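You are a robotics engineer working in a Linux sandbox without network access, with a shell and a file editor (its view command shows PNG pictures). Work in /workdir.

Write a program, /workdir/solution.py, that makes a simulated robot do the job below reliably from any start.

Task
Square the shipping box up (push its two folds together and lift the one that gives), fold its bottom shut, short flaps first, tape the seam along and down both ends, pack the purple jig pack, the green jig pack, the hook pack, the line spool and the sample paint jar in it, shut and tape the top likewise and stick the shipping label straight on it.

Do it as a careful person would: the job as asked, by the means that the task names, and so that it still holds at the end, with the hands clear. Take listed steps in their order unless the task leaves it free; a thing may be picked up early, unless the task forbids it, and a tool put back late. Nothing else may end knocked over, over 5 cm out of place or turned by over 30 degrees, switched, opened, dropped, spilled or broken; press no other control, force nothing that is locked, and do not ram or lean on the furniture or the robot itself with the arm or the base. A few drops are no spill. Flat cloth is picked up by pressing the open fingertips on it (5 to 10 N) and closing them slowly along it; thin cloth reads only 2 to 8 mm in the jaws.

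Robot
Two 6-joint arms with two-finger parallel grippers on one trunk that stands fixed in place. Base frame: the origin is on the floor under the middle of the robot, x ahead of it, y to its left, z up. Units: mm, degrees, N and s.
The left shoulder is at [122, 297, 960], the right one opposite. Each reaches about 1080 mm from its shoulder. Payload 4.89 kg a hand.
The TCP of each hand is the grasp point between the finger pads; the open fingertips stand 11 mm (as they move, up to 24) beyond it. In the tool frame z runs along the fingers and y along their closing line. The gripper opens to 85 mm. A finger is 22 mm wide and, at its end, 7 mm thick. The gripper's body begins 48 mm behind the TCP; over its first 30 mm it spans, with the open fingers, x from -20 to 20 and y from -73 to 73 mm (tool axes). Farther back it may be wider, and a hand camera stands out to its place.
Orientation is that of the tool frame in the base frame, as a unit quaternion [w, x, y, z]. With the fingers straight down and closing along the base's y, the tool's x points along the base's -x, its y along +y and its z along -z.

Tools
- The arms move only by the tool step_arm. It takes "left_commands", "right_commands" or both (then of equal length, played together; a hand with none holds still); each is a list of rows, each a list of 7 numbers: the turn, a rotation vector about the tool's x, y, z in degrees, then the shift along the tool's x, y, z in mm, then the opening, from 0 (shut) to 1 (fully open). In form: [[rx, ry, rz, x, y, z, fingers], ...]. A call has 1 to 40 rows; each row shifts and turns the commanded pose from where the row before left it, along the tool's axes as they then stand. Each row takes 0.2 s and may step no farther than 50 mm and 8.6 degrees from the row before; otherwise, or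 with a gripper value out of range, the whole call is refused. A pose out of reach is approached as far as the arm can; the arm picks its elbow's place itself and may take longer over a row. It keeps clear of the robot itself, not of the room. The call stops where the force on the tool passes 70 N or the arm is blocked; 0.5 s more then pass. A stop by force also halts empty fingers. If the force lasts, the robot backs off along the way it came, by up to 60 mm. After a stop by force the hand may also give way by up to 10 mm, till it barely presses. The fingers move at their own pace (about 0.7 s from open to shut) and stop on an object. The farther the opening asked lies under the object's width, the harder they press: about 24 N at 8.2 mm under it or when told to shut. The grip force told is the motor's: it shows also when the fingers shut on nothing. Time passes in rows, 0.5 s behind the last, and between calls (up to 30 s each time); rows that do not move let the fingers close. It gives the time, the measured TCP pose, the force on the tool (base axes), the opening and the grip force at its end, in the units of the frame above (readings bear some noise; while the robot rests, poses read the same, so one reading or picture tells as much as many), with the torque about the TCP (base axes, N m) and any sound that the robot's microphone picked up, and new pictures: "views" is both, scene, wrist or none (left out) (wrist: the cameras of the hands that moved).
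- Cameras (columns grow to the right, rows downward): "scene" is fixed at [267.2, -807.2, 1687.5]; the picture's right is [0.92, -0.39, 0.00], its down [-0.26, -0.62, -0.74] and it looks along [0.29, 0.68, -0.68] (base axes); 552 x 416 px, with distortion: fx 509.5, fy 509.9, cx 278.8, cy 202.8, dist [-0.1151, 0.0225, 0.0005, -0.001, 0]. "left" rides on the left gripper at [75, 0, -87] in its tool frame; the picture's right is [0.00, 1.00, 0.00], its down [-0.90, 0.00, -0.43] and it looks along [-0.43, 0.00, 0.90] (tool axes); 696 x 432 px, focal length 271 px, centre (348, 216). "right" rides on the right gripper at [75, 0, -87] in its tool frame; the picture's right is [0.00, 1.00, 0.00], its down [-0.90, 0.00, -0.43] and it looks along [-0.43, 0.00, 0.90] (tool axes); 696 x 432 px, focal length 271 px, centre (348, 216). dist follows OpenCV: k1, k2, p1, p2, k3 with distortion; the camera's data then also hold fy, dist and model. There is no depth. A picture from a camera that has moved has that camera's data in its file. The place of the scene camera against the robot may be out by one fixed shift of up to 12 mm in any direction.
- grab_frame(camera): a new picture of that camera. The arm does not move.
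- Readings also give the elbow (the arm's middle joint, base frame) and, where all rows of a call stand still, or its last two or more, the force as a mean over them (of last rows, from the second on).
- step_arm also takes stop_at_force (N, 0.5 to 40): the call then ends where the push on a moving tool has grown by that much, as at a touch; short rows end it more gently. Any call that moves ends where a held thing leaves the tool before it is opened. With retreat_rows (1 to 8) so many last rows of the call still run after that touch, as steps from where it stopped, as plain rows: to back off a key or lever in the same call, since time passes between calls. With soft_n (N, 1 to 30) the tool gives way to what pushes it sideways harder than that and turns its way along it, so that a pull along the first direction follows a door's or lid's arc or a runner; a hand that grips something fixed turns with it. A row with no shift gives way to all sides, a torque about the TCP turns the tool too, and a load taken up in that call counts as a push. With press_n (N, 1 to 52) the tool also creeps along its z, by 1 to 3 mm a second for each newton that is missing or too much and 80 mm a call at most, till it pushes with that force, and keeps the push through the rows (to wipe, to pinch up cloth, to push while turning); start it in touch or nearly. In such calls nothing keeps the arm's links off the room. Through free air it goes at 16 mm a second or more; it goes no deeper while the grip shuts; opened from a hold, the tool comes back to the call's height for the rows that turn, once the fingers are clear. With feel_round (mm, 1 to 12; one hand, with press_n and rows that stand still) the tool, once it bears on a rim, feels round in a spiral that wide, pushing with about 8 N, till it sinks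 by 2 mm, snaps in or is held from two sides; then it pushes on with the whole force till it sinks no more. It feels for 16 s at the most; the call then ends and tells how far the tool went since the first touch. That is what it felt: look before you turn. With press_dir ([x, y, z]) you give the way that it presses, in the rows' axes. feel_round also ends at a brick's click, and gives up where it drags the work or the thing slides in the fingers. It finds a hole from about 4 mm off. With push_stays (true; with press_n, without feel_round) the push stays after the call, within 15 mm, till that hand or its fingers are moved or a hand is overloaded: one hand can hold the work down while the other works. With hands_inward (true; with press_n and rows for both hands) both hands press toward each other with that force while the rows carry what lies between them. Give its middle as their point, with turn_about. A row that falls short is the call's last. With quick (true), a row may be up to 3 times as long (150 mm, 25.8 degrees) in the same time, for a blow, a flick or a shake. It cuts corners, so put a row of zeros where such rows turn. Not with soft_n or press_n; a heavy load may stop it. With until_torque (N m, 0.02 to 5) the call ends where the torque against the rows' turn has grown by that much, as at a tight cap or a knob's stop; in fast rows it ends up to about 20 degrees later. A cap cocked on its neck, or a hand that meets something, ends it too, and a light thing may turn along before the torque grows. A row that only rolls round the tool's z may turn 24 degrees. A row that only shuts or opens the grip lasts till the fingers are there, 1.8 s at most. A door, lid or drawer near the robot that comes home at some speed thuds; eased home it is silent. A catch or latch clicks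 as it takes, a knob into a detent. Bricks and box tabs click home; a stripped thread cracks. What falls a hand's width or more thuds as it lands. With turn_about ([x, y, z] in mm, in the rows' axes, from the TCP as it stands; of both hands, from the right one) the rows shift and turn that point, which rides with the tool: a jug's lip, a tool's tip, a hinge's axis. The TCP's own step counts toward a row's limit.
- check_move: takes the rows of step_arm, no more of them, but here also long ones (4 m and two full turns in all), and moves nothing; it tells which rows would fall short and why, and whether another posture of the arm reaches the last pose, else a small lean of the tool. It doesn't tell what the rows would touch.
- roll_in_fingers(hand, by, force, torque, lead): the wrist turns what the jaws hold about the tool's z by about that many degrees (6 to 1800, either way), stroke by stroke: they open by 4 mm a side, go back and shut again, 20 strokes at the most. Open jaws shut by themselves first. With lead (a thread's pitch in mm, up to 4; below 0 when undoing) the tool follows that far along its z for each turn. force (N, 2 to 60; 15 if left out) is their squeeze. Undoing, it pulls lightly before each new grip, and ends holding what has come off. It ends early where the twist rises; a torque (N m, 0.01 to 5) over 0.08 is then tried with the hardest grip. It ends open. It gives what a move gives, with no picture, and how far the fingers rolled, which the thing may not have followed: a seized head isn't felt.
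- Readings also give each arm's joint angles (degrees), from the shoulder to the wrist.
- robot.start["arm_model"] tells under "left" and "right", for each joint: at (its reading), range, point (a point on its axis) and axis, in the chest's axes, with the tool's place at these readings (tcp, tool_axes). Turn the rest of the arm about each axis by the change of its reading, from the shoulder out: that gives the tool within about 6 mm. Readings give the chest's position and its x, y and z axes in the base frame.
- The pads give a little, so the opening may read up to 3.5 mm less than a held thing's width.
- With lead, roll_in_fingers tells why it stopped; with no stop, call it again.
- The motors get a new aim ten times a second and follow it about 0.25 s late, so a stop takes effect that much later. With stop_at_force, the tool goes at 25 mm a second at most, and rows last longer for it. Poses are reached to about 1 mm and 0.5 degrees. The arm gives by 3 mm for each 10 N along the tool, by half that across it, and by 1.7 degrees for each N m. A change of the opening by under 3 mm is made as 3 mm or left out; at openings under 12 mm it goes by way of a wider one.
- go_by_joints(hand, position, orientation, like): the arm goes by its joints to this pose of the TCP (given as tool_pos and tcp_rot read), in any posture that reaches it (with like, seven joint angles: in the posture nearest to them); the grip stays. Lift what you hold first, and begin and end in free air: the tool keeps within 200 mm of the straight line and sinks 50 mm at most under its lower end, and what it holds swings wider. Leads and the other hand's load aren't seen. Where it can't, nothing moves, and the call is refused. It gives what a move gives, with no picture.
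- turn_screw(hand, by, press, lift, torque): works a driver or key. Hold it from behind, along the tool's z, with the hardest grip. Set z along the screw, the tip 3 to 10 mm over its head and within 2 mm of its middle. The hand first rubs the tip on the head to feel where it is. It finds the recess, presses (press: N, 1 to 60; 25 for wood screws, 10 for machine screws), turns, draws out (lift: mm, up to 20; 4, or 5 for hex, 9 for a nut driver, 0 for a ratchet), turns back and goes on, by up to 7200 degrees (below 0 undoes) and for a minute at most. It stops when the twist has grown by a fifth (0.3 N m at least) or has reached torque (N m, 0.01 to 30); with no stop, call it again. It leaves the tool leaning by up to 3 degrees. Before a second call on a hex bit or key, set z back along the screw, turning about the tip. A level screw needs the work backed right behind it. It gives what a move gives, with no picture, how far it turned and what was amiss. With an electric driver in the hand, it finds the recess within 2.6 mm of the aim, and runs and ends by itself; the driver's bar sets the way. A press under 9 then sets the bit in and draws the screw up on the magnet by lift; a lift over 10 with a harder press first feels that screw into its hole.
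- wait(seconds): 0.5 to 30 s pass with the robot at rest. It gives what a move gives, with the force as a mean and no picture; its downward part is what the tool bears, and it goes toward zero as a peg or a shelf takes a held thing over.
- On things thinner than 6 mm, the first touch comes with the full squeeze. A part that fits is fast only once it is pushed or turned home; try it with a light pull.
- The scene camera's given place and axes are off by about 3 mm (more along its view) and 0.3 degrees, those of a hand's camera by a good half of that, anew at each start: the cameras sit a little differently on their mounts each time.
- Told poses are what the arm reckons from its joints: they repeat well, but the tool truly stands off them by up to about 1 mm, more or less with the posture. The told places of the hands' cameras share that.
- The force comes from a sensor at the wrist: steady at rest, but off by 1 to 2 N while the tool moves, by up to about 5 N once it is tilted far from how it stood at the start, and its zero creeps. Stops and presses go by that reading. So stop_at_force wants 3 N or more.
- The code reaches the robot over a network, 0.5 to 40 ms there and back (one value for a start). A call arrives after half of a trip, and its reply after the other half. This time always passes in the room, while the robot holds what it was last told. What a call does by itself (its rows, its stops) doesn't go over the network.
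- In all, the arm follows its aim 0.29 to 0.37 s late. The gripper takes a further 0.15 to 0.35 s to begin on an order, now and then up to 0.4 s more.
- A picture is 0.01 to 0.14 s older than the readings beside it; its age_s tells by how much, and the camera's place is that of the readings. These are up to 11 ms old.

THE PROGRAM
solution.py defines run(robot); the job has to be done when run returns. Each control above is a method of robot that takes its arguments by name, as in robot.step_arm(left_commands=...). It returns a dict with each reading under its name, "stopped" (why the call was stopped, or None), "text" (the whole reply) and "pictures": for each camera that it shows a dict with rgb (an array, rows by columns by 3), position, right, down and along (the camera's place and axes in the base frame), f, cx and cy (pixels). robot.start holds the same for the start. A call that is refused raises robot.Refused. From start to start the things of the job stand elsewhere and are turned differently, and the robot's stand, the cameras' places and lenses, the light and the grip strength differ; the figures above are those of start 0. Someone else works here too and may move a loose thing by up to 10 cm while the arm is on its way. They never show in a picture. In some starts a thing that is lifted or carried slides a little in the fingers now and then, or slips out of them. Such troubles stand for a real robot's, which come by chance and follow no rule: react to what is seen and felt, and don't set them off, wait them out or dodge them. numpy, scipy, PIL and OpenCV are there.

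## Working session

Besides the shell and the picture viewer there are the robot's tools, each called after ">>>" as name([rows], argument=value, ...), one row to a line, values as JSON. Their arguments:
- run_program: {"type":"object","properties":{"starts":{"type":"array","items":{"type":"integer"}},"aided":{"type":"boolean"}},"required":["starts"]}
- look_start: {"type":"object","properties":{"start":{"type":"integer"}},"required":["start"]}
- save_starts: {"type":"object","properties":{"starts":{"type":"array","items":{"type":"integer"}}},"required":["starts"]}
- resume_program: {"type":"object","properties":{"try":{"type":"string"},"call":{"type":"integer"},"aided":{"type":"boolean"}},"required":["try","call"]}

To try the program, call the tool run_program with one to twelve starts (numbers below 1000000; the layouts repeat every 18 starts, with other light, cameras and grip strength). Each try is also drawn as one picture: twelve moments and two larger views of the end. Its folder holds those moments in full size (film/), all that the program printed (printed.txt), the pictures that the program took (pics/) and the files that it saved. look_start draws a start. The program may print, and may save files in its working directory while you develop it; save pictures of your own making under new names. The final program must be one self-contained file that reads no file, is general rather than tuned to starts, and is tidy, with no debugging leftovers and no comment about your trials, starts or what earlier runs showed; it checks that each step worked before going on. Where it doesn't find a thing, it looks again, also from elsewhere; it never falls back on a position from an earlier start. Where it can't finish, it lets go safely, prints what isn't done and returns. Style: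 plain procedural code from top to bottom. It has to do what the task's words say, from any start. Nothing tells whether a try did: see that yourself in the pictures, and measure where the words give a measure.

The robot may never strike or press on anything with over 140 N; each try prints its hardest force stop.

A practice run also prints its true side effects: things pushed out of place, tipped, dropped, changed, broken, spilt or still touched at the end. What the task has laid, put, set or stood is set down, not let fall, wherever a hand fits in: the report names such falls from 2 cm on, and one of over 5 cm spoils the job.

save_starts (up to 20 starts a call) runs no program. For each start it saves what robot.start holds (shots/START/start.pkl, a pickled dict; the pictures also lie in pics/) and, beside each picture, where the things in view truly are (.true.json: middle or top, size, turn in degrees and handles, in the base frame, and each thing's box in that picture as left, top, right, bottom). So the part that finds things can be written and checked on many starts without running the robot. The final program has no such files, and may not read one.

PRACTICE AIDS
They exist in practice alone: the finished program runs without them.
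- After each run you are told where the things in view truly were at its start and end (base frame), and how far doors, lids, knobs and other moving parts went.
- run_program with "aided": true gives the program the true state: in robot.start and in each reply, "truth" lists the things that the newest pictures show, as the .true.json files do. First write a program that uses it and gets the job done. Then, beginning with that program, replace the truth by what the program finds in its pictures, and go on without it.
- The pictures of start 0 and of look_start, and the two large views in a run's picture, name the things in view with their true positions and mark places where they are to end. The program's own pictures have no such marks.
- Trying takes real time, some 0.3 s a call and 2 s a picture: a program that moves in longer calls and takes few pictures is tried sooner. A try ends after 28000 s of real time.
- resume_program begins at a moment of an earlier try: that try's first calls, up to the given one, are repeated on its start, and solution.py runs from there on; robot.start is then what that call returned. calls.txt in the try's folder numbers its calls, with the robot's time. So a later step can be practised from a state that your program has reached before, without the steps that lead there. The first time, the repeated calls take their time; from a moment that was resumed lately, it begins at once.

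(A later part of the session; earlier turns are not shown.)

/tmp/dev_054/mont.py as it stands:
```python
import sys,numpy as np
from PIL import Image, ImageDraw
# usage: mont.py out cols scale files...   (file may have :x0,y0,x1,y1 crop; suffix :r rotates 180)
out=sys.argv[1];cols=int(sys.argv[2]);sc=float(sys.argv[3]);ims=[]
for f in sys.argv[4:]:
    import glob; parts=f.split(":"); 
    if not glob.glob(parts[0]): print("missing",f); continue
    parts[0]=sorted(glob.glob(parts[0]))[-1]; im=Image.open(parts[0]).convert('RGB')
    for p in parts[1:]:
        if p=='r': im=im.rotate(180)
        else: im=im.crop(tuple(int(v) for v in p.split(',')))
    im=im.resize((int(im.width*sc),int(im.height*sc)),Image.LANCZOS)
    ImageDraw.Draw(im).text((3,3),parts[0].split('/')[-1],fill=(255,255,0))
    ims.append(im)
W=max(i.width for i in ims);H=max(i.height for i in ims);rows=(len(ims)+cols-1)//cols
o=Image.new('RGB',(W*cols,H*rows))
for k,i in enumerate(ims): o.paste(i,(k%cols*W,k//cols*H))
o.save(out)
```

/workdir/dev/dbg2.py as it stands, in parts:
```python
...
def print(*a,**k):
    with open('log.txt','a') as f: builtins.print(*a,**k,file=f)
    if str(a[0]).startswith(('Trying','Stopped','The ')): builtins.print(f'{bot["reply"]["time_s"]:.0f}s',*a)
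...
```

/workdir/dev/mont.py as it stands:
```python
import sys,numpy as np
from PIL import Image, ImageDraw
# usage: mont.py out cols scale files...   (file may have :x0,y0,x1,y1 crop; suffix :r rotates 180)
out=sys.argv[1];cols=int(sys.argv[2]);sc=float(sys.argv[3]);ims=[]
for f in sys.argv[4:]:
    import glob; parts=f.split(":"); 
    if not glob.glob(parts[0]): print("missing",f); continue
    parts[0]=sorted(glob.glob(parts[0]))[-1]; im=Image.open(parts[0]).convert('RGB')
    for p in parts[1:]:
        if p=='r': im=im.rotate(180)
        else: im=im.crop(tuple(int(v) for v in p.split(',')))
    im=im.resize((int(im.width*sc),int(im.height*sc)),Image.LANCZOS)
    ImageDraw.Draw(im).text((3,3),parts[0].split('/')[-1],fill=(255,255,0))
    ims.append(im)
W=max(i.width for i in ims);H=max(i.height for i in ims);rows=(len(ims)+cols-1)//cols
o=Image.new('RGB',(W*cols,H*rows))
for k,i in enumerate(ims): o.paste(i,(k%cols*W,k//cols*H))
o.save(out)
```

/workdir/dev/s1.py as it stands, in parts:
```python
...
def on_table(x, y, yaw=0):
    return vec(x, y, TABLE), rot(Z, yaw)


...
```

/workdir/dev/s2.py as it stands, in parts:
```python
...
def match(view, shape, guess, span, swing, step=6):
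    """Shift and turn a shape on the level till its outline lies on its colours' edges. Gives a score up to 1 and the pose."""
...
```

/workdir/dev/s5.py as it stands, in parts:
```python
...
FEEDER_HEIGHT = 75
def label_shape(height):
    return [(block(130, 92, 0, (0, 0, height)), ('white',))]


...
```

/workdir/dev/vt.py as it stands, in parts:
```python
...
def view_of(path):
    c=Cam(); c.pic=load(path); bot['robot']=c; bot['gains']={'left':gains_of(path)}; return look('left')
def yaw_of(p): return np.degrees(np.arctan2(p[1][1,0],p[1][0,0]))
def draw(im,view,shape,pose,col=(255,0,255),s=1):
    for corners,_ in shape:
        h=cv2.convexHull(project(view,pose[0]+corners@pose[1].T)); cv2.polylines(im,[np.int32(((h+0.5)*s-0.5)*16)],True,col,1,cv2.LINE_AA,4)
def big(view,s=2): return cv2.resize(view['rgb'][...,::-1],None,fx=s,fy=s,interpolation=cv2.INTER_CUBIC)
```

```bash
cd /workdir; cat dev/s5.py; cat dev/mk4.sh; ls runs/074_start702 runs/074_start702/pics; cat runs/074_start702/printed.txt; cat runs/074_start705/printed.txt; ls runs/074_start705/pics
```

```text
# ---------------------------------------------------------------- packing

GOODS = {  # the hand on its side of the table, its colour and its shape
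    'purple jig pack': ('left', 'purple', [(block(95, 50, 28), ('purple', 'white'))]),
    'green jig pack': ('left', 'green', [(block(95, 50, 28), ('green', 'white'))]),
    'hook pack': ('right', 'yellow', [(block(70, 42, 24), ('yellow', 'white'))]),
    'line spool': ('right', 'blue', [(drum(54, 24), ('blue', 'white'))]),
    'sample paint jar': ('left', 'red', [(drum(48, 55), ('red', 'white')), (drum(48, 14, (0, 0, 41)), ('red',))]),
}
OVER_FLAPS = TABLE + HALF_SHUT_HEIGHT + 46  # a height at which a hand is clear of the open box
STACKS, CORNERS = [(33, -18), (-33, -18)], [(33, 52), (-33, 52)]  # where the TCP can go in the box
HAND_SPOTS = np.array([(x, side * y, z) for x, y, z in ((0, 45, 0), (15, 68, -45), (-15, 68, -45), (95, 15, -90), (-60, 15, -90))
                       for side in (-1, 1)])


def resting(shape, axes):
    """A shape turned onto another of its sides."""
    body = shape[0][0] @ axes.T
    foot = vec(*body.mean(axis=0)[:2], body[:, 2].min())
    return [(corners @ axes.T - foot, colours) for corners, colours in shape]


def spot_good(view, name):
    """The pose and the size of one of the goods as it lies outside the box."""
    _, colour, shape = GOODS[name]
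    sides = [np.eye(3), rot(X, 90), rot(Z, 90) @ rot(Y, 90)][:3 if len(shape[0][0]) == 8 else 2]
    best, found = 0.38, None
    for point in blobs(view, colour, TABLE + 25):
        for number, side in enumerate(sides):
            lying = resting(shape, side)
            score, pose = match(view, lying, on_table(*point[:2]), 30, 180)
            LOG(f'{score:.2f}') if score > 0.3 else 0  #D
            if score - 0.06 * number > best and room([pose[0] + 20 * Z]) > 0:
                best, found = score - 0.06 * number, (pose, np.ptp(lying[0][0], axis=0))
                known['shape'] = lying  #D
    SEEN(name, best, found and found[0], view, known.get('shape'))  #D
    return found


def room(points):
    """How far these points keep from the box and from the label feeder."""
    tall = (known['box'], vec(125, 95, 190)), (shifted(known['label'], known['label'][1] @ (6 * X)), vec(75, 62, 80))
    return min((np.abs((points - point) @ axes) - half).max(axis=1).min() for (point, axes), half in tall)


def hand_spots(pose):
    return pose[0] + HAND_SPOTS @ pose[1].T


def handiest(hand, poses):
    """The pose that leaves the hand most room and suits the arm best."""
    def merit(pose):
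        reach = wrist(hand, at_height(pose, 990)[0], pose[1][:, 2])[1]
        roll = abs(wrist_roll(hand, pose))
        return min(room(hand_spots(pose)), 25) + 3 * min(reach, 0) - 0.05 * roll - 100 * (roll > 168)

    return max(poses, key=merit)


def plan_packing(thing, size, levels):
    """Choose the place in the box and the grip in the thing's frame. Gives also the poses that take it so."""
    length, width, height = size
    places = sorted(STACKS, key=levels.get) + (CORNERS if length < 75 else [])
    place = next((place for place in places if levels[place] + height < 80), None)
    if place is None:
        raise Trouble('there is no room left in the box')
    if place in CORNERS:
        held = max(28, height - 12) * Z, DOWN @ rot(Y, -22)
    else:
        held = vec(-10 if length > 75 else 0, 0, max(24, height - 12)), DOWN
    yaws = range(0, 360, 20 if abs(length - width) < 2 else 180)
    return place, held, [within(turned(thing, yaw), held) for yaw in yaws]


def reach_round(hand, take, size):
    """Lower the open hand round a thing. Where something is in its way, gives on which side."""
    tightest = min(hand_spots(take), key=lambda spot: room([spot]))
    if room([tightest]) < 6:
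        return tightest - take[0]
    fingers(**{hand: (size[1] + 22) / 85})
    go(hand, at_height(take, aim(hand)[0][2]))
    free = torque(hand)
    if go(hand, take, step=5, stop_at_force=6) and tool(hand)[0][2] > take[0][2] + 6:
        nudge(hand, -2 * Z)
        side = np.cross(Z, torque(hand) - free)
        LOG(f'touch {force(hand).round()} {(100 * side).round()}\n')  #D
        return side


def slide_aside(hand, thing, size, side):
    """Draw a thing over the table with the fingertips, away from that side."""
    away = -unit(side * (X + Y) + 1e-6 * X)
    on_top = handiest(hand, [touching(thing[0] + size[2] * Z, rot(np.cross(Z, away), lean) @ rot(Z, yaw) @ DOWN, (0, 0, SHUT_TIP))
                             for yaw in range(0, 360, 30) for lean in (0, 20)])
    travel(**{hand: [raised(hand, OVER_FLAPS), at_height(on_top, OVER_FLAPS)]})
    grip(**{hand: 0})
    free = force(hand)
    go(hand, shifted(on_top, -4 * Z), step=5, stop_at_force=4)
    if not close_to(tool(hand), on_top, 10, 10):
        raise Trouble(f'something is in the way of the {hand} hand')
    press(hand, -Z, 5, free, 3)
    nudge(hand, 28 * away, step=5)


def take_good(name, levels):
    hand = GOODS[name][0]
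    thing, size = find(hand, name, lambda view: spot_good(view, name))
    for _ in range(7):
        over = handiest(hand, plan_packing(thing, size, levels)[2])
        over = shifted(over, 100 * Z) if room([over[0]]) > 115 else at_height(over, OVER_FLAPS)
        if not close_to(aim(hand), over, 15, 90):
            go(hand, raised(hand, OVER_FLAPS))
            fingers(**{hand: 1})
            travel(**{hand: at_height(over, OVER_FLAPS)})
        travel(**{hand: over})
        found = spot_good(look(hand), name)
        if found is None:
            raise Trouble(f'the {name} was lost from sight')
        thing, size = found
        place, held, takes = plan_packing(thing, size, levels)
        take = min(takes, key=lambda pose: np.linalg.norm(turn_between(pose[1], over[1])))
        if close_to(at_height(take, over[0][2]), over, 15, 15):
            side = reach_round(hand, take, size)
            if side is None:
                pinch(hand, name, size[1], size[1] - 4)  # a full grip would crush a pack
                return place, held, size
            LOG(f'slide {side.round()}\n')  #D
            slide_aside(hand, thing, size, side)
    raise Trouble(f'the hand finds no room round the {name}')


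def lay_in_box(name, levels):
    hand = GOODS[name][0]
    place, held, (_, width, height) = take_good(name, levels)
    take = aim(hand)
    point, axes = within(known['box'], (vec(*place, 0), rot(Z, 90 if place in CORNERS else -90)))
    put = point + held[0][2] * Z, axes @ held[1]
    inside = shifted(put, 85 * Z)
    outside = shifted(put, known['box'][1] @ vec(-max(0, place[0]), 0, HALF_SHUT_HEIGHT + 24))
    lifted = at_height(take, outside[0][2])
    travel(**{hand: [lifted, outside]}, step=30)
    go(hand, inside, step=20)
    if go(hand, shifted(put, -2 * Z), step=4, stop_at_force=4):
        LOG(f'first {tool(hand)[0][2] - put[0][2] + height:.0f}')  #D
        go(hand, shifted(put, -2 * Z), step=3, stop_at_force=6)  # on past a mere graze
    levels[place] = tool(hand)[0][2] - put[0][2] + height
    LOG(f'{name} {place} level {levels[place]:.0f} {force(hand).round()} gap {gap(hand)}\n')  #D
    if levels[place] > 84:
        travel(**{hand: [raised(hand, inside[0][2]), outside, lifted, shifted(take, 20 * Z)]}, step=25)
        go(hand, take, step=4, stop_at_force=4)
        raise Trouble(f'something is in the way of the {name}')
    grip(**{hand: (width + 10) / 85})
    go(hand, [inside, outside], step=25)


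def shows_in_box(view, colour):
    """How many square millimetres of a colour show inside the open box."""
    view['patches'] = cv2.erode(np.uint8(view[colour]), np.ones((3, 3)))  # without the fringes between other colours
    spots = np.array([(x, y, 60) for x in range(-114, 115, 2) for y in range(-84, 85, 2)])
    return 4 * sample(view, 'patches', known['box'][0] + spots @ known['box'][1].T).sum()


def in_box(name):
    hand, colour, _ = GOODS[name]
    over = within(known['box'], (vec(-10, -18, 0), rot(Z, -90) @ DOWN))
    go(hand, raised(hand, OVER_FLAPS))
    fingers(**{hand: 1})
    travel(**{hand: at_height(over, OVER_FLAPS)})
    area = shows_in_box(look(hand), colour)
    LOG(f'area {area:.0f}\n')  #D
    return area > 90


def pack(name, levels):
    hand = GOODS[name][0]
    for _ in range(5):
        try:
            lay_in_box(name, levels)
            why = f'the {name} is not to be seen in the box'
        except Trouble as trouble:
            why = trouble
            back_off(hand)
        if in_box(name):
            return
        print(f'Trying again, as {why}.')
        park(*HANDS)
        find_box(HALF_SHUT_HEIGHT)
        park('left')
    raise Trouble(f'the {name} could not be put in the box')


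def pack_goods():
    persist(lambda: bring_to_workplace(HALF_SHUT_HEIGHT), ['left'])
    known['label'] = find('left', 'label', spot_label)
    levels = dict.fromkeys(STACKS + CORNERS, 8)
    for name, (hand, _, _) in GOODS.items():
        park(*(other for other in HANDS if other != hand))
        pack(name, levels)
    tb('packed', 'left')  #D


# ---------------------------------------------------------------- labelling
# A label's frame lies in its middle, with x from the barcode end to the other.

FEEDER_HEIGHT = 75


def label_shape(height):
    return [(block(130, 92, 0, (0, 0, height)), ('white',))]


def spot_label(view):
    """The frame on the table under the label on its feeder."""
    score, label = match(view, label_shape(FEEDER_HEIGHT), on_table(890, 510), 190, 50, 8)
    SEEN('shipping label', score, label, view, label_shape(FEEDER_HEIGHT))  #D
    return label if score > 0.45 else None


def label_grip(label, slope, ahead=0, up=0):
    """The left hand's pinch on the label's near end, with the fingers sloping down."""
    return within(label, touching(vec(ahead - 50, 0, up), rot(Y, slope) @ frame(X, Y), (0, 0, SHUT_TIP)))


def take_label():
    label = find('left', 'label', spot_label)
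    for _ in range(4):
        travel(left=within(label, (vec(-45, 0, FEEDER_HEIGHT + 115), rot(Y, -10) @ DOWN)))
        before, label = label, spot_label(look('left'))
        if label is None:
            break
        if close_to(before, label, 15, 4):
            label = shifted(label, FEEDER_HEIGHT * Z)
            fingers(left=0.25)
            travel(left=[label_grip(label, 20, -70, 110), label_grip(label, 20, -30)])
            if go('left', label_grip(label, 20), step=5, stop_at_force=8):
                raise Trouble('a finger ran into the label feeder')
            grip(left=0)
            peel = [label_grip(label, 20, ahead, up) for ahead, up in ((-2, 15), (-15, 45), (-40, 110))]
            go('left', peel, step=8)
            lab('peeled')  #D
            view = look('left')
            spots = label[0] + np.array([(x, y, 0) for x in range(-30, 51, 10) for y in range(-35, 36, 10)]) @ label[1].T
            LOG(f'white {sample(view, "white", spots).mean():.2f}\n')  #D
            if sample(view, 'white', spots).mean() > 0.5:
                raise Trouble('the label stayed on its feeder')
            return
    raise Trouble('the label was lost from sight')


def stick_label():
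    def dab(along, z, tip=SHUT_TIP):
        return within(place, touching(vec(along, 0, z), rot(Y, -8) @ DOWN, (0, 0, tip)))

    def hold(z):
        return within(place, touching(vec(20, 0, z), rot(X, 20) @ rot(Z, 80) @ DOWN, (0, 0, SHUT_TIP)))

    top, _ = find_box(SHUT_HEIGHT)
    place = shifted(top, top[1] @ (-43 * Y))
    persist(take_label, ['left'])
    travel(left=[label_grip(place, 20, 28, 115), label_grip(place, 20, 28, 80)], step=25)
    go('left', [label_grip(place, *way) for way in ((20, 28, 70), (22, 11, 47), (27, 3, 27), (32, 2, 16))], step=5)
    lab('laid')  #D
    fingers(right=0)
    travel(right=[shifted(hold(60), vec(0, -120, 60)), hold(40), hold(8)])
    free = force('right')
    go('right', hold(-1), step=4)
    press('right', -Z, 8, free, 2.5)
    fingers(left=0.17)
    go('left', label_grip(place, 32, 2, 19))
    go('left', [label_grip(place, 32, -30, 26), label_grip(place, 32, -100, 70)], step=6)
    lab('out')  #D
    go('right', hold(30))
    park('left')
    for opening, tip in ((0, SHUT_TIP), (0.7, 18)):
        fingers(right=opening)
        for along in (50, 17, -17, -50):
            go('right', [dab(along, 20, tip), dab(along, -3, tip)], step=8)
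            LOG(f'{force("right")[2] - free[2]:.0f}')  #D
            go('right', dab(along, 20, tip))
    park('right')
    top, view = find_box(SHUT_HEIGHT)
    wanted = shifted(known['box'], top[1] @ (-43 * Y))
    score, label = match(view, label_shape(SHUT_HEIGHT), wanted, 40, 20)
    SEEN('shipping label', score, label, view, label_shape(SHUT_HEIGHT))  #D
    if score < 0.3 or not close_to(label, wanted, 20, 5):
        raise Trouble('the label does not lie straight on the box')


# ---------------------------------------------------------------- the job

JOBS = [
    ('squaring the box', square_box),
    ('shutting the bottom', shut_bottom),
    ('taping the bottom', lambda: tape_seam(HALF_SHUT_HEIGHT)),
    ('turning the box over', turn_over),
    ('packing', pack_goods),
    ('shutting the top', shut_top),
    ('taping the top', lambda: tape_seam(SHUT_HEIGHT)),
    ('labelling', stick_label),
]


def let_go():
    """Set down what the hands still hold, and draw them back."""
    try:
        for hand in list(bot['holding']):
            go(hand, at_height(aim(hand), TABLE + 20), step=5, stop_at_force=4)
        back_off(*HANDS)
    except (Trouble, bot['robot'].Refused) as trouble:
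        print(f'The hands could not be drawn back, as {trouble}.')


def run(robot):
    connect(robot)
    for number, (_, job) in enumerate(JOBS):
        if SKIP(number): continue  #D
        try:
            job()
        except (Trouble, robot.Refused) as trouble:
            print(f'Stopped, as {trouble}. Not done: {", ".join(name for name, _ in JOBS[number:])}.')
            tb('stopped', 'left')  #D
            let_go()
            return
    park(*HANDS)
    print('The box is packed, taped and labelled.')
#!/bin/bash
# dev build: mk4.sh [extra files]; final build: mk4.sh final
cd /workdir
if [ "$1" = final ]; then cat dev/s[1-5].py | grep -v '#D$' > solution.py; else cat dev/s[1-5].py dev/dbg2.py "$@" > solution.py; fi
python -m py_compile solution.py && wc -l solution.py
runs/074_start702:
calls.txt
film
film.png
pics
printed.txt
solution.py

runs/074_start702/pics:
000_left.json
000_left.png
000_right.json
000_right.png
000_scene.json
000_scene.png
004_left.json
004_left.png
006_left.json
006_left.png
061_left.json
061_left.png
070_left.json
070_left.png
091_right.json
091_right.png
093_right.json
093_right.png
098_right.json
098_right.png
100_right.json
100_right.png
101_left.json
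101_left.png
104_right.json
104_right.png
138_right.json
138_right.png
143_right.json
143_right.png
147_left.json
147_left.png
149_left.json
149_left.png
151_left.json
151_left.png
174_left.json
174_left.png
176_left.json
176_left.png
179_left.json
179_left.png
183_left.json
183_left.png
197_left.json
197_left.png
200_left.json
200_left.png
204_left.json
204_left.png
219_left.json
219_left.png
222_right.json
222_right.png
226_right.json
226_right.png
239_right.json
239_right.png
242_right.json
242_right.png
246_right.json
246_right.png
260_right.json
260_right.png
263_left.json
263_left.png
267_left.json
267_left.png
280_left.json
280_left.png
282_left.json
282_left.png
304_right.json
304_right.png
306_right.json
306_right.png
310_right.json
310_right.png
312_right.json
312_right.png
314_left.json
314_left.png
317_right.json
317_right.png
343_right.json
343_right.png
348_right.json
348_right.png
352_left.json
352_left.png
354_left.json
354_left.png
356_left.json
356_left.png
358_left.json
358_left.png
360_left.json
360_left.png
362_left.json
362_left.png
366_left.json
366_left.png
368_left.json
368_left.png
373_left.json
373_left.png
375_left.json
375_left.png
Trying again, as the label was lost from sight.
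Trying again, as the label was lost from sight.
Stopped, as the label was lost from sight. Not done: labelling.
Trying again, as the tape gun slipped out of the right hand.
Trying again, as a pose is out of reach.
Trying again, as a pose is out of reach.
Trying again, as a pose is out of reach.
Stopped, as a pose is out of reach. Not done: taping the top, labelling.
000_left.json
000_left.png
000_right.json
000_right.png
000_scene.json
000_scene.png
003_left.json
003_left.png
006_left.json
006_left.png
060_left.json
060_left.png
069_left.json
069_left.png
091_right.json
091_right.png
094_right.json
094_right.png
098_right.json
098_right.png
100_right.json
100_right.png
101_left.json
101_left.png
104_right.json
104_right.png
136_right.json
136_right.png
142_right.json
142_right.png
146_left.json
146_left.png
148_left.json
148_left.png
150_left.json
150_left.png
172_left.json
172_left.png
174_left.json
174_left.png
177_left.json
177_left.png
182_left.json
182_left.png
196_left.json
196_left.png
200_left.json
200_left.png
204_left.json
204_left.png
217_left.json
217_left.png
221_right.json
221_right.png
225_right.json
225_right.png
239_right.json
239_right.png
242_right.json
242_right.png
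246_right.json
246_right.png
260_right.json
260_right.png
263_left.json
263_left.png
267_left.json
267_left.png
280_left.json
280_left.png
282_left.json
282_left.png
304_right.json
304_right.png
306_right.json
306_right.png
310_right.json
310_right.png
312_right.json
312_right.png
313_left.json
313_left.png
319_right.json
319_right.png
325_right.json
325_right.png
332_right.json
332_right.png
338_right.json
338_right.png
```

```bash
cd /workdir; python dev/mont.py /tmp/m.png 2 1.0 runs/074_start702/pics/{176,356,358,360}_left.png; cat dev/dbg2.py; cat dev/vreg.py; cat dev/off.py
```

```text
np.set_printoptions(precision=0, suppress=True, linewidth=200)
FIRST=0
import builtins
def print(*a,**k):
    with open('log.txt','a') as f: builtins.print(*a,**k,file=f)
    if str(a[0]).startswith(('Trying','Stopped','The ')): builtins.print(f'{bot["reply"]["time_s"]:.0f}s',*a)
def SETUP(): pass
def SKIP(n):
    if n==FIRST: SETUP()
    if n>=FIRST: print(f'== {n} t={bot["reply"]["time_s"]} ')
    return n<FIRST
def LOG(s): print(s,end='' if s.endswith('\n') else ' ')
def TRACE(r):
    import sys
    f=sys._getframe(2)
    while f.f_code.co_name in('move','go','travel','nudge','grip','park','both','<lambda>','find','press','fingers','pinch'): f=f.f_back
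    o=f'{r["time_s"]:.1f} {f.f_code.co_name}:{f.f_lineno}'
    for h in HANDS:
        a=bot['sent'].get(h,aim(h)); t=tool(h)
        o+=f' | {t[0].round().astype(int).tolist()} d{(t[0]-a[0]).round(1).tolist()} a{np.linalg.norm(turn_between(a[1],t[1])):.1f} F{force(h).round().astype(int).tolist()} T{np.linalg.norm(torque(h)):.1f} o{gap(h):.1f} g{r[h+"_grip_force"]:.0f}'.replace(', ',',')
    o+=' '+' / '.join(l for l in r['text'].split('\n') if l.strip() and not l.startswith(('left_','right_','chest','time','left joints','right joints','stops so','hardest')))[:260]
    with open('trace.txt','a') as f: f.write(o+'\n')
def DEBUG(r):
    TRACE(r)
    o=[l for l in r['text'].split('\n') if not l.startswith(('left_','right_','chest','time','heard','left joints','right joints','stops so')) and l.strip() and 'as much as was asked' not in l]
    o=[l.split('; the commanded')[0] for l in o if l not in bot.setdefault('told',set())]
    bot['told']=bot.get('told',set())|{l for l in o if l.startswith('hardest')}
    o=[l for l in o if 'left the tool' not in l or bot['holding']]
    if 'thud' in r['text']: o.append('THUD')
    if o: print(f'  !{r["time_s"]}',' / '.join(o)[:200])
def truth(cam):
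    if 'truth' not in bot['robot'].start: return {}
    return {t['name']:t for t in bot['robot'].grab_frame(camera=cam).get('truth',[])}
def tb(tag,cam=None):
    T=truth(cam) if cam else {}; o=[]
    for n,t in sorted(T.items()):
        if n=='shipping box inside': o.append(f"in{[round(v) for v in t['top']]}y{t['yaw']:.0f}")
        elif n=='shipping box': o.append(f"fw{[round(v) for v in t['centre']]}")
        elif 'flap' in n and abs(t['now'])>2.5: w=n.split(); o.append(f"{w[2][0]}{w[3][0].upper()}:{t['now']:.0f}")
        elif 'wall' in n and not any(x.startswith('th') for x in o): o.append(f"th:{180-t['now'] if 'back' in n else t['now']:.0f}")
    F=lambda h:f"{h[0]}{force(h).round().astype(int).tolist()}o{gap(h):.0f}".replace(' ','')
    print(tag,f"t={bot['reply']['time_s']:.0f}",F('left'),F('right'),' '.join(o))
def lab(tag):
    t=truth('left').get('shipping label'); print(tag,t and (t['centre'],t['yaw'],t['tilt']),gap('left'))
def SEEN(name,score,pose,view,shape):
    if pose is None: print(f'[{name}: none {score:.2f}]'); return
    yaw=np.degrees(np.arctan2(pose[1][1,0],pose[1][0,0])); T=bot.get('truth',[]); e=''; p=pose[0]; dy=0
    if name=='flat': p=p+pose[1]@vec(0,90,0); name='shipping box'; dy=90
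    if 'label' in name: dy=90
    if 'gun' in name: p=p-pose[1]@vec(39,9,0)
    ts=[t for t in T if name.endswith(t['name'])]
    if ts:
        t=min(ts,key=lambda t:np.linalg.norm(p[:2]-t.get('centre',t.get('top'))[:2])); e=f" err {(p[:2]-t.get('centre',t.get('top'))[:2]).round()} {(yaw-t['yaw']+dy+90)%180-90:.1f}"
    print(f'[{name[-10:]} {score:.2f} {p[:2].round()} {yaw:.0f}{e}]')
    im=view['rgb'][...,::-1].copy()
    for corners,_ in shape: cv2.polylines(im,[np.int32(cv2.convexHull(project(view,pose[0]+corners@pose[1].T))*16)],True,(255,255,0),1,cv2.LINE_AA,4)
    bot['n']=bot.get('n',0)+1; cv2.imwrite(f'seen_{bot["n"]:02d}_{name[-6:].replace(" ","")}.jpg',im)
def HUB(tag):
    v=look('right'); m=v['red'].copy(); m[170:]=0; r,c=np.nonzero(m)
    if len(r): print(f'hub {tag} {c.mean():.0f},{np.percentile(r,99):.0f} n{len(r)} gap {gap("right")}')
def KEEP(name,view,top,lines):
    im=view['rgb'][...,::-1].copy()
    for l in lines:
        for u,v in project(view,top[0]+l[[0,-1]]@top[1].T): cv2.circle(im,(int(u+.5),int(v+.5)),1,(255,255,0),-1)
    bot['n']=bot.get('n',0)+1; cv2.imwrite(f'seen_{bot["n"]:02d}_{name}.jpg',im)
def RESUMED():
    bot['gains']=dict(left=np.ones(3),right=np.ones(3))
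    return bot['reply']['time_s']>0
def BOXERR():
    t=[t for t in bot.get('truth',[]) if t['name']=='shipping box inside']
    if not t: return ''
    bot['tbox']=t[0]; b=known['box']
    return f"err {(b[1].T@(b[0]-t[0]['top']))[:2].round()} {(np.degrees(np.arctan2(b[1][1,0],b[1][0,0]))-t[0]['yaw']+90)%180-90:.1f}"
def GUNOFF():
    T=truth('right'); g=T.get('red tape gun'); b=bot.get('tbox')
    if not g or not b: return ''
    return f"gun y {(vec(*g['centre'])-b['top'])@known['box'][1][:,1]:.1f}"
# vision regression under made-up casts: vreg.py r b gain
exec(open('/workdir/dev/vt.py').read())
from multiprocessing import Pool
cv2.setNumThreads(1)
C=pickle.load(open('/workdir/dev/cases.pkl','rb'))
def refs(d,hand,upto):
    return [np.float32(Image.open(p).convert('RGB'))[405:,300:396].mean((0,1)) for p in sorted(glob.glob(d+f'/pics/*_{hand}.png')) if p<upto]
def one(a):
    (d,name,p,score,x,y,yaw,h),(r,b,gain)=a
    c=Cam(); c.pic=load(p); bot['robot']=c; bot['gains']={'left':gains_of(p)*np.array([r,1,b])*gain}
    v=look('left'); got={}
    global SEEN
    def SEEN(n,s,pose,*a): got.update(s=s,pose=pose)
    known['box']=WORKPLACE; known['label']=on_table(2000,2000)
    want=on_table(x,y,yaw); mod=180
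    if 'inside' in name: known['box']=shifted(turned(want,3),vec(7,-8,0)); known['box']=spot_box(v,h,110 if v['position'][2]>TABLE+h+200 else 27) or known['box']
    elif name=='ipping box': spot_flat_box(v); got['pose']=shifted(got['pose'],got['pose'][1]@vec(0,90,0))
    elif 'gun' in name:
        spot_gun(v); mod=360
        if got['pose'] is not None: got['pose']=shifted(got['pose'],-got['pose'][1]@vec(39,9,0))
    elif 'label' in name:
        if y<300: got['s'],got['pose']=match(v,label_shape(SHUT_HEIGHT),want,40,20)
        else: spot_label(v)
    else:
        full=[n for n in GOODS if n.endswith(name)][0]; spot_good(v,full)
        if 'pack' not in full: mod=0
    if got['pose'] is None: return name,h,0,999,0,p
    return name+('B' if 'label' in name and y<300 else ''),h,got['s'],np.linalg.norm(got['pose'][0][:2]-(x,y)),abs((yaw_of(got['pose'])-yaw+mod/2)%mod-mod/2) if mod else 0,p
exec(os.environ.get('PRE',''))
if os.environ.get('ONLY'): C=[c for c in C if any(k in c[1] for k in os.environ['ONLY'].split(','))]
for spec in sys.argv[1:]:
    cast=[float(t) for t in spec.split(',')]
    with Pool(os.cpu_count()) as P: R=P.map(one,[(c,cast) for c in C])
    o=[]
    for k in sorted({r[:2] for r in R}):
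        A=np.array([r[2:5] for r in R if r[:2]==k]); o.append(f'{k[0][-6:].strip()}{k[1] or ""} {A[:,0].min():.2f}/{np.median(A[:,0]):.2f} e{np.sort(A[:,1])[-1]:.0f} n{((A[:,1]>6)|(A[:,2]>3)).sum()}')
    print(spec,' | '.join(o))
    if os.environ.get('V'):
        for r in R:
            if r[3]>6 or r[4]>3: print('   ',r)
import pickle
exec(open('/workdir/dev/kin.py').read()); exec(open('/workdir/dev/lib1.py').read()); exec(open('/workdir/dev/gun.py').read())
class FR: pass
def offline(s=0):
    r=FR(); r.start=pickle.load(open(f'/workdir/shots/{s}/start.pkl','rb')); init(r)
exec(open('/workdir/dev/aik.py').read())
```

View /tmp/m.png

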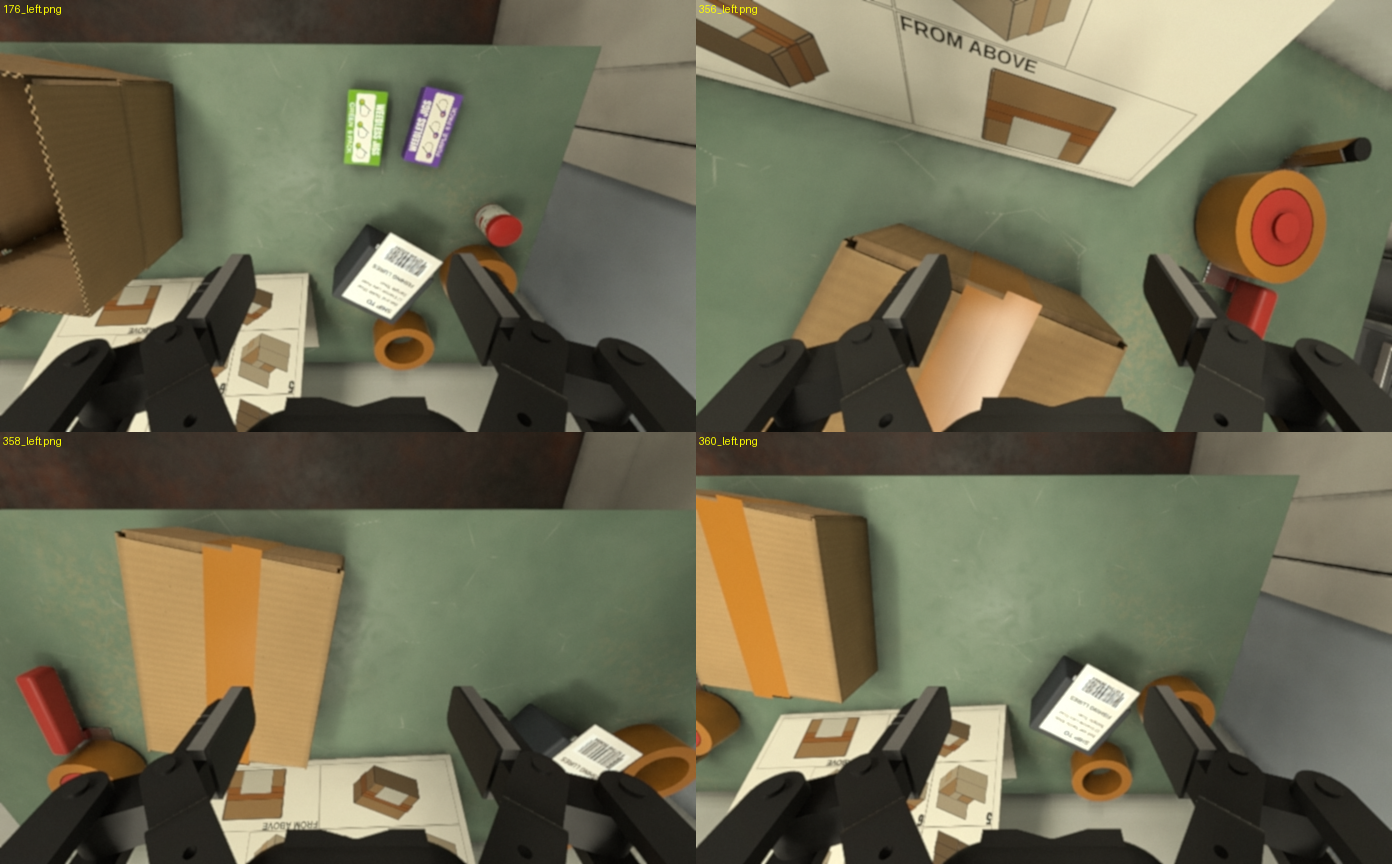

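```bash
cd /workdir; cat dev/vt.py; cat dev/r4.py; cat dev/sim2.py; cat dev/fake.py
```

```text
import sys,os,time,pickle,json,glob
for f in('s1','s2','s3','s4','s5'): exec(open(f'/workdir/dev/{f}.py').read())
from PIL import Image
LOG=DEBUG=SEEN=tb=lambda *a,**k:None
def load(path):
    d=json.load(open(path[:-4]+'.json')); d={k:(np.array(v,float) if isinstance(v,list) else v) for k,v in d.items()}; d['rgb']=np.array(Image.open(path).convert('RGB')); return d
class Cam:
    def grab_frame(s,camera): return {'pictures':{camera:s.pic}}
def gains_of(path): return white_balance(load(os.path.dirname(path)+'/000_'+('left' if 'left' in path else 'right')+'.png'))
def view_of(path):
    c=Cam(); c.pic=load(path); bot['robot']=c; bot['gains']={'left':gains_of(path)}; return look('left')
def yaw_of(p): return np.degrees(np.arctan2(p[1][1,0],p[1][0,0]))
def draw(im,view,shape,pose,col=(255,0,255),s=1):
    for corners,_ in shape:
        h=cv2.convexHull(project(view,pose[0]+corners@pose[1].T)); cv2.polylines(im,[np.int32(((h+0.5)*s-0.5)*16)],True,col,1,cv2.LINE_AA,4)
def big(view,s=2): return cv2.resize(view['rgb'][...,::-1],None,fx=s,fy=s,interpolation=cv2.INTER_CUBIC)
FIRST=4
def SETUP(): known['box']=WORKPLACE
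import sys,re,os
exec(open('/workdir/dev/fake.py').read())
src=''.join(open(f'/workdir/dev/s{i}.py').read() for i in range(1,6))
src=src.replace('squeeze(fold) < 15','False').replace('squeeze(box) - free < 4','False').replace('held - squeeze(goal) < 3','False')
exec(src)
LAY=pickle.load(open('/workdir/dev/layouts.pkl','rb'))
def plate(a,b,c):
    u,v=b-a,c-a; return (a+(u+v)/2,np.column_stack([unit(u),unit(v),unit(np.cross(u,v))])),V(np.linalg.norm(u)/2,np.linalg.norm(v)/2,2)
def standing(box,h,short=0,long=0,hollow=False):
    top=shifted(box,h*Z); W=lambda p:top[0]+top[1]@p
    o=[((box[0]+V(0,0,h/2-2),box[1]),V(124,94,h/2-2))]
    if hollow: o=[(within(box,(V(s*122,0,h/2),np.eye(3))),V(2,94,h/2)) for s in(1,-1)]+[(within(box,(V(0,s*92,h/2),np.eye(3))),V(124,2,h/2)) for s in(1,-1)]
    for s in(1,-1):
        o.append(plate(*[W(on_flap(s*X,short,r_,al,0)) for r_,al in((0,-88),(0,88),(86,-88))]))
        o.append(plate(*[W(on_flap(s*Y,long,r_,al,0)) for r_,al in((0,-120),(0,120),(90,-120))]))
    return o
def lying(th):
    up=184*V(0,-cos(th),sin(th)); a=LYING[0]+V(-136,4,3); L=272*X; b=a-244*Y
    return [plate(a,a+L,a+up),plate(b,b+L,b+up),plate(a+up,a+up+L,b+up)]
def gunpts():
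    P=[seg(V(-153,-16,0),V(-45,-16,0),14)]+[seg(V(39+36*np.cos(a),9+36*np.sin(a),-8),V(39+36*np.cos(a),9+36*np.sin(a),8),18) for a in np.arange(0,6.28,0.5)]+[seg(V(90,-30,w),V(142.5,-51.5,w),11) for w in(-18,0,18)]+[seg(V(90,0,w),V(131,-25,w),6) for w in(-22,0,22)]
    P=np.vstack(P); P[:,:3]+=V(-39,-9,29)
    return place(relative(GUN_GRIP,(V(0,0,0),np.eye(3))),P)
LOG=DEBUG=SEEN=KEEP=lambda *a,**k:None
lab=lambda tag:tb(tag)
class Mask:
    def __getitem__(s,k): return np.ones(20,bool)
def look(hand): r.t+=0.3; return {'saturation':np.float32(np.eye(5)),'white':np.zeros((5,5))}
def spot_box(*a): return known['box']
GUNOFF=BOXERR=lambda:''
def project(view,p):
    o=np.zeros((*p.shape[:-1],2),np.float32); o[1:,...,0]=2; return o
def match(view,shape,guess,*a): return 0.9,guess
def spot_flat_box(view,guess=None,span=0):
    x,y,a=L['flat']; f=on_table(x,y,a); return shifted(f,f[1]@(-210*Y))
def spot_gun(view):
    x,y,a=L['gun']; g=on_table(x,y,a); return shifted(g,g[1]@vec(39,9,0))
def slide_aside(hand,thing,size,side):
    print('slide',S['k'],side.round()); p=thing[0]-28*unit(side*(X+Y)); L[S['k']]=(p[0],p[1],L[S['k']][2])
def spot_good(view,name):
    k=S['k']=[k for k in L if k in name][0]; return on_table(*L[k]),np.ptp(GOODS[name][2][0][0],axis=0)
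def spot_label(view): x,y,a=L['label']; return on_table(x,y,a+90)
def blobs(view,c,z): return [known['box'][0]]
def heard(s): return 9
def RESUMED(): return True
def shows_in_box(*a): return 999
def press(hand,way,n,free,k): nudge(hand,way*2); return 2
def pinch(hand,what,width=4,opening=0):
    grip(**{hand:width/85})
    if 'gun' in what: r.extra['right']=gunpts()
    r.carry=what
_f=fingers
def fingers(**o):
    _f(**o)
    for h in o: r.extra.pop(h,None)
def hub_mask(): return 0
def gun_has_slid(): return False
FAIL=os.environ.get('FAIL')
if FAIL:
    def heard(s):
        S['h']=S.get('h',0)+1
        if S['h']%100==int(FAIL)%100 and S['job'] not in S.setdefault('f',[]): S['f'].append(S['job']); raise Trouble('made up')
        return 9
def loose():
    f=on_table(*L['label'][:2],L['label'][2]+90)
    return [(shifted(f,74*Z),V(65,46,1)),(shifted(f,f[1]@V(18,0,37)),V(59,60,37)),((V(1040,170,900),rot(Y,25)),V(2,200,170))]
def tb(tag,*a):
    J=S['job']; W=WORKPLACE; h=184 if J<3 else 95
    ob={'open':lambda:lying(40),'gripped':lambda:[],'stands':lambda:standing(STANDING,184),'folding':lambda:standing(STANDING,184,100),'creased':lambda:standing(STANDING,184,81),
     'taken':lambda:[],'pre':lambda:standing(W,h,90),'held':lambda:standing(W,h,90),'gripA':lambda:standing(W,h,90,80),'flat':lambda:standing(W,h,90,90),'squeeze':lambda:[],'over':lambda:standing(W,95,0,0,True)}
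    if tag in ob: r.obst=ob[tag]()+loose()
    S['tag']=tag
def SKIP(n):
    S['job']=n; S['h']=0; S['tag']=''; S['t'].append(round(r.t))
    if n==5: r.obst=standing(WORKPLACE,95)+loose()
    if n==7: r.obst=standing(WORKPLACE,95,90,90)
    return False
LIM=dict(goods=6,DL=14,DR=14,aa=66,ah=40,hh=15,q5=15,q3=5,q6=3,q4=5,tab=-3,ob=8,self=-26,body=20)
class F2(Fake):
    def state(s):
        d,k=Fake.state(s)
        if S['job']<4:
            G=[(shifted(on_table(*L[n]),z/2*Z),V(a/2,b/2,z/2)) for n,(a,b,z) in dict(purple=(95,50,28),green=(95,50,28),hook=(70,42,24),spool=(50,50,24),jar=(46,46,55)).items()]
            for h in s.T:
                P=place(s.T[h],np.vstack([hand_pts(s.op[h])]+([s.extra[h]] if h in s.extra else []))); d['goods'+h[0]]=min(boxdist(P,*g) for g in G)
        return d,k
    def step_arm(s,**k):
        n0=len(s.log); rep=Fake.step_arm(s,**k); f=sys._getframe(1)
        while f.f_code.co_name in('move','go','travel','nudge','grip','park','both','<lambda>','find','press'): f=f.f_back
        where=f'{S["job"]}:{f.f_code.co_name}:{src.splitlines()[f.f_lineno-1].strip()[:50]}'
        for n in s.log[-1]:
            v=min(d[n] for d in s.log[n0:] if n in d)
            if v<LIM.get(n,LIM.get(n[:-1])): BAD.setdefault(where,{}).setdefault(n,{}); BAD[where][n][s.num]=min(BAD[where][n].get(s.num,999),round(v))
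        return rep
BAD={}
for num in (list(map(int,sys.argv[1:])) or range(18)):
    r=F2(num,False); r.num=num; L=LAY[num]; S={'t':[]}; known.clear(); r.obst=loose(); run(r); print(num,S['t'],round(r.t),r.n)
for w,d in BAD.items():
    if w.split(":")[1] in("lay","brace_box","crease_short_flaps") or "go('right', [roller" in w: d={n:v for n,v in d.items() if not n.startswith("ob")}
    if not d: continue
    print(w)
    for n,v in d.items(): print('     ',n,v if len(v)<7 else f'{len(v)}x min {min(v.values())}@{min(v,key=v.get)} max {max(v.values())}')
"""offline fake robot: integrates rows, reports reach / clearances"""
import pickle, numpy as np
from scipy.spatial.transform import Rotation
V=lambda *a:np.array(a,float)
X,Y,Z=np.eye(3); unit=lambda v:v/np.linalg.norm(v)
exec(open('/workdir/dev/aik.py').read())
def seg(a,b,r,n=None):
    n=n or max(2,int(np.linalg.norm(b-a)/15)+1)
    return np.c_[np.linspace(a,b,n),np.full(n,r)]
def hand_pts(op):
    P=[seg(V(0,0,-142),V(0,0,-105),38),seg(V(0,-20,-90),V(0,20,-90),22),seg(V(-45,-15,-106),V(-45,15,-106),16),seg(V(78,-15,-104),V(78,15,-104),19)]
    w=op/2; tip=24-13*(op/85)**2
    for s in(-1,1):
        P+=[seg(V(x,s*(w+4),tip-4),V(x,s*(w+6),-18),4.5) for x in(-7,0,7)]
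        P+=[seg(V(x,s*(w+12),-22),V(x,s*(50+0.13*op),-66),10) for x in(-8,8)]+[seg(V(0,s*(50+0.13*op),-66),V(0,s*25,-88),12)]
    return np.vstack(P)
def place(T,P): return np.c_[T[0]+P[:,:3]@T[1].T,P[:,3]]
def arm_pts(h,T):
    k=aik(h,T); l=k['l']*(1 if h=='right' else 1); l=unit(k['W2']-k['W1'])
    return k,np.vstack([seg(k['B']+134*l,k['E']+134*l,55),seg(k['E']+134*l,k['E'],58),seg(k['E'],k['W1'],42),seg(k['W1']-10*l,k['W2'],42),seg(k['W2']-15*k['m'],k['W'],42),seg(k['W']-15*T[1][:,2],k['W']+100*T[1][:,2],40)])
def dist(A,B): return (np.linalg.norm(A[:,None,:3]-B[None,:,:3],axis=2)-A[:,3:]-B[None,:,3]).min()
def boxdist(P,T,half):
    q=np.abs((P[:,:3]-T[0])@T[1])-half; return (np.linalg.norm(np.maximum(q,0),axis=1)+np.minimum(q.max(1),0)-P[:,3]).min()
class Fake:
    class Refused(Exception): pass
    def __init__(s,n=0,verbose=True):
        s.start=pickle.load(open(f'/workdir/shots/{n}/start.pkl','rb')); s.T={}; s.op={'left':85,'right':85}; s.t=0; s.n=0; s.verbose=verbose; s.extra={}; s.obst=[]; s.fast=[]; s.log=[]
        for h in('left','right'):
            w,x,y,z=s.start[h+'_tcp_rot']; s.T[h]=(V(*s.start[h+'_tool_pos']),Rotation.from_quat([x,y,z,w]).as_matrix())
    def state(s):
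        k={};A={};H={}
        for h in s.T:
            k[h],A[h]=arm_pts(h,s.T[h]); P=hand_pts(s.op[h])
            if h in s.extra: P=np.vstack([P,s.extra[h]])
            H[h]=place(s.T[h],P)
        d=dict(DL=817-k['left']['D'],DR=817-k['right']['D'],aa=dist(A['left'],A['right']),ah=min(dist(A['left'],H['right']),dist(H['left'],A['right'])),hh=dist(H['left'],H['right']))
        for h in s.T:
            q=k[h]['q']; d['q5'+h[0]]=min(q[4],180-q[4]); d['q3'+h[0]]=158-q[2]; d['q6'+h[0]]=175-abs(q[5]); d['q4'+h[0]]=min(q[3]+66,273-q[3])
            P=np.vstack([A[h],H[h]]); d['tab'+h[0]]=boxdist(P,(V(1000,0,720),np.eye(3)),V(405,900,20))
            d['self'+h[0]]=dist(A[h][:-22],H[h])
            P2=np.vstack([A[h][-28:],H[h]]); d['body'+h[0]]=min(boxdist(P2,(V(0,0,380),np.eye(3)),V(200,250,380)),boxdist(P2,(V(0,0,600),np.eye(3)),V(150,250,500)))
            if s.obst:
                d['ob'+h[0]]=min(boxdist(P[np.linalg.norm(P[:,:3]-s.T[h][0],axis=1)>(0 if h in s.fast else 62)],T,half) for T,half in s.obst)
        return d,k
    def reply(s,stopped=None):
        r=dict(time_s=round(s.t,1),stopped=stopped,text='',pictures={})
        for h,(p,R) in s.T.items():
            q=Rotation.from_matrix(R).as_quat(); r.update({h+'_tool_pos':list(p),h+'_tcp_rot':[q[3],*q[:3]],h+'_contact_force':[0,0,0],h+'_torque':[0,0,0],h+'_opening':s.op[h],h+'_grip_force':0})
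        return r
    def step_arm(s,left_commands=None,right_commands=None,**o):
        C={h:c for h,c in(('left',left_commands),('right',right_commands)) if c}; worst={}
        for i in range(len(next(iter(C.values())))):
            for h,c in C.items():
                r=np.array(c[i]); assert np.linalg.norm(r[:3])<=8.6 and np.linalg.norm(r[3:6])<=50,r
                p,R=s.T[h]; s.T[h]=(p+R@r[3:6],R@Rotation.from_rotvec(np.radians(r[:3])).as_matrix()); s.op[h]=85*r[6]
            s.fast=[h for h,c in C.items() if np.linalg.norm(c[i][3:6])>26 or np.linalg.norm(c[i][:3])>5.5]
            d,k=s.state(); s.t+=0.2; s.log.append(d)
            for n,v in d.items(): worst[n]=min(worst.get(n,1e9),v)
        s.t+=0.5; s.n+=1
        lim=dict(DL=15,DR=15,aa=70,ah=50,hh=25,q5=20,q3=10,q6=10,q4=10,tab=0,ob=12,self=-15,body=30)
        w=' '.join(f'{n}={v:.0f}' for n,v in worst.items() if v<lim.get(n,lim.get(n[:-1],15)))
        if s.verbose and (w or s.verbose>1): print(f"   call {s.n} {'+'.join(h[0] for h in C)} {w}  q6 {k['left']['q'][5]:.0f},{k['right']['q'][5]:.0f}")
        return s.reply()
    def wait(s,seconds): s.t+=seconds; return s.reply()
    def grab_frame(s,camera): return s.reply()
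```

```bash
cd /workdir; cat > /tmp/a.py <<'E'
exec(open('/workdir/dev/vt.py').read())
ims=[]
for n in (360,362,366,368):
    v=view_of(f'runs/074_start702/pics/{n}_left.png')
    s,p=match(v, label_shape(FEEDER_HEIGHT), on_table(890, 510), 190, 50, 8)
    s2,p2=match(v, label_shape(FEEDER_HEIGHT), on_table(908, 542,-31), 20, 10, 8)
    print(n,round(s,2),p[0].round(),round(yaw_of(p)),'|',round(s2,2),p2[0].round(),round(yaw_of(p2)))
    im=big(v,1); im[v['white']]=(0.6*im[v['white']]+(100,0,0)).astype('uint8'); draw(im,v,label_shape(75),p); draw(im,v,label_shape(75),p2,(0,255,255)); ims.append(im)
cv2.imwrite('/tmp/m.png',np.vstack([np.hstack(ims[:2]),np.hstack(ims[2:])]))
E
python /tmp/a.py
```

```text
360 0.51 [910. 545. 740.] -31 | 0.51 [910. 545. 740.] -31
362 0.42 [913. 538. 740.] -31 | 0.41 [910. 546. 740.] -31
366 0.56 [910. 544. 740.] -31 | 0.56 [911. 544. 740.] -31
368 0.42 [910. 546. 740.] -31 | 0.42 [912. 538. 740.] -32
```

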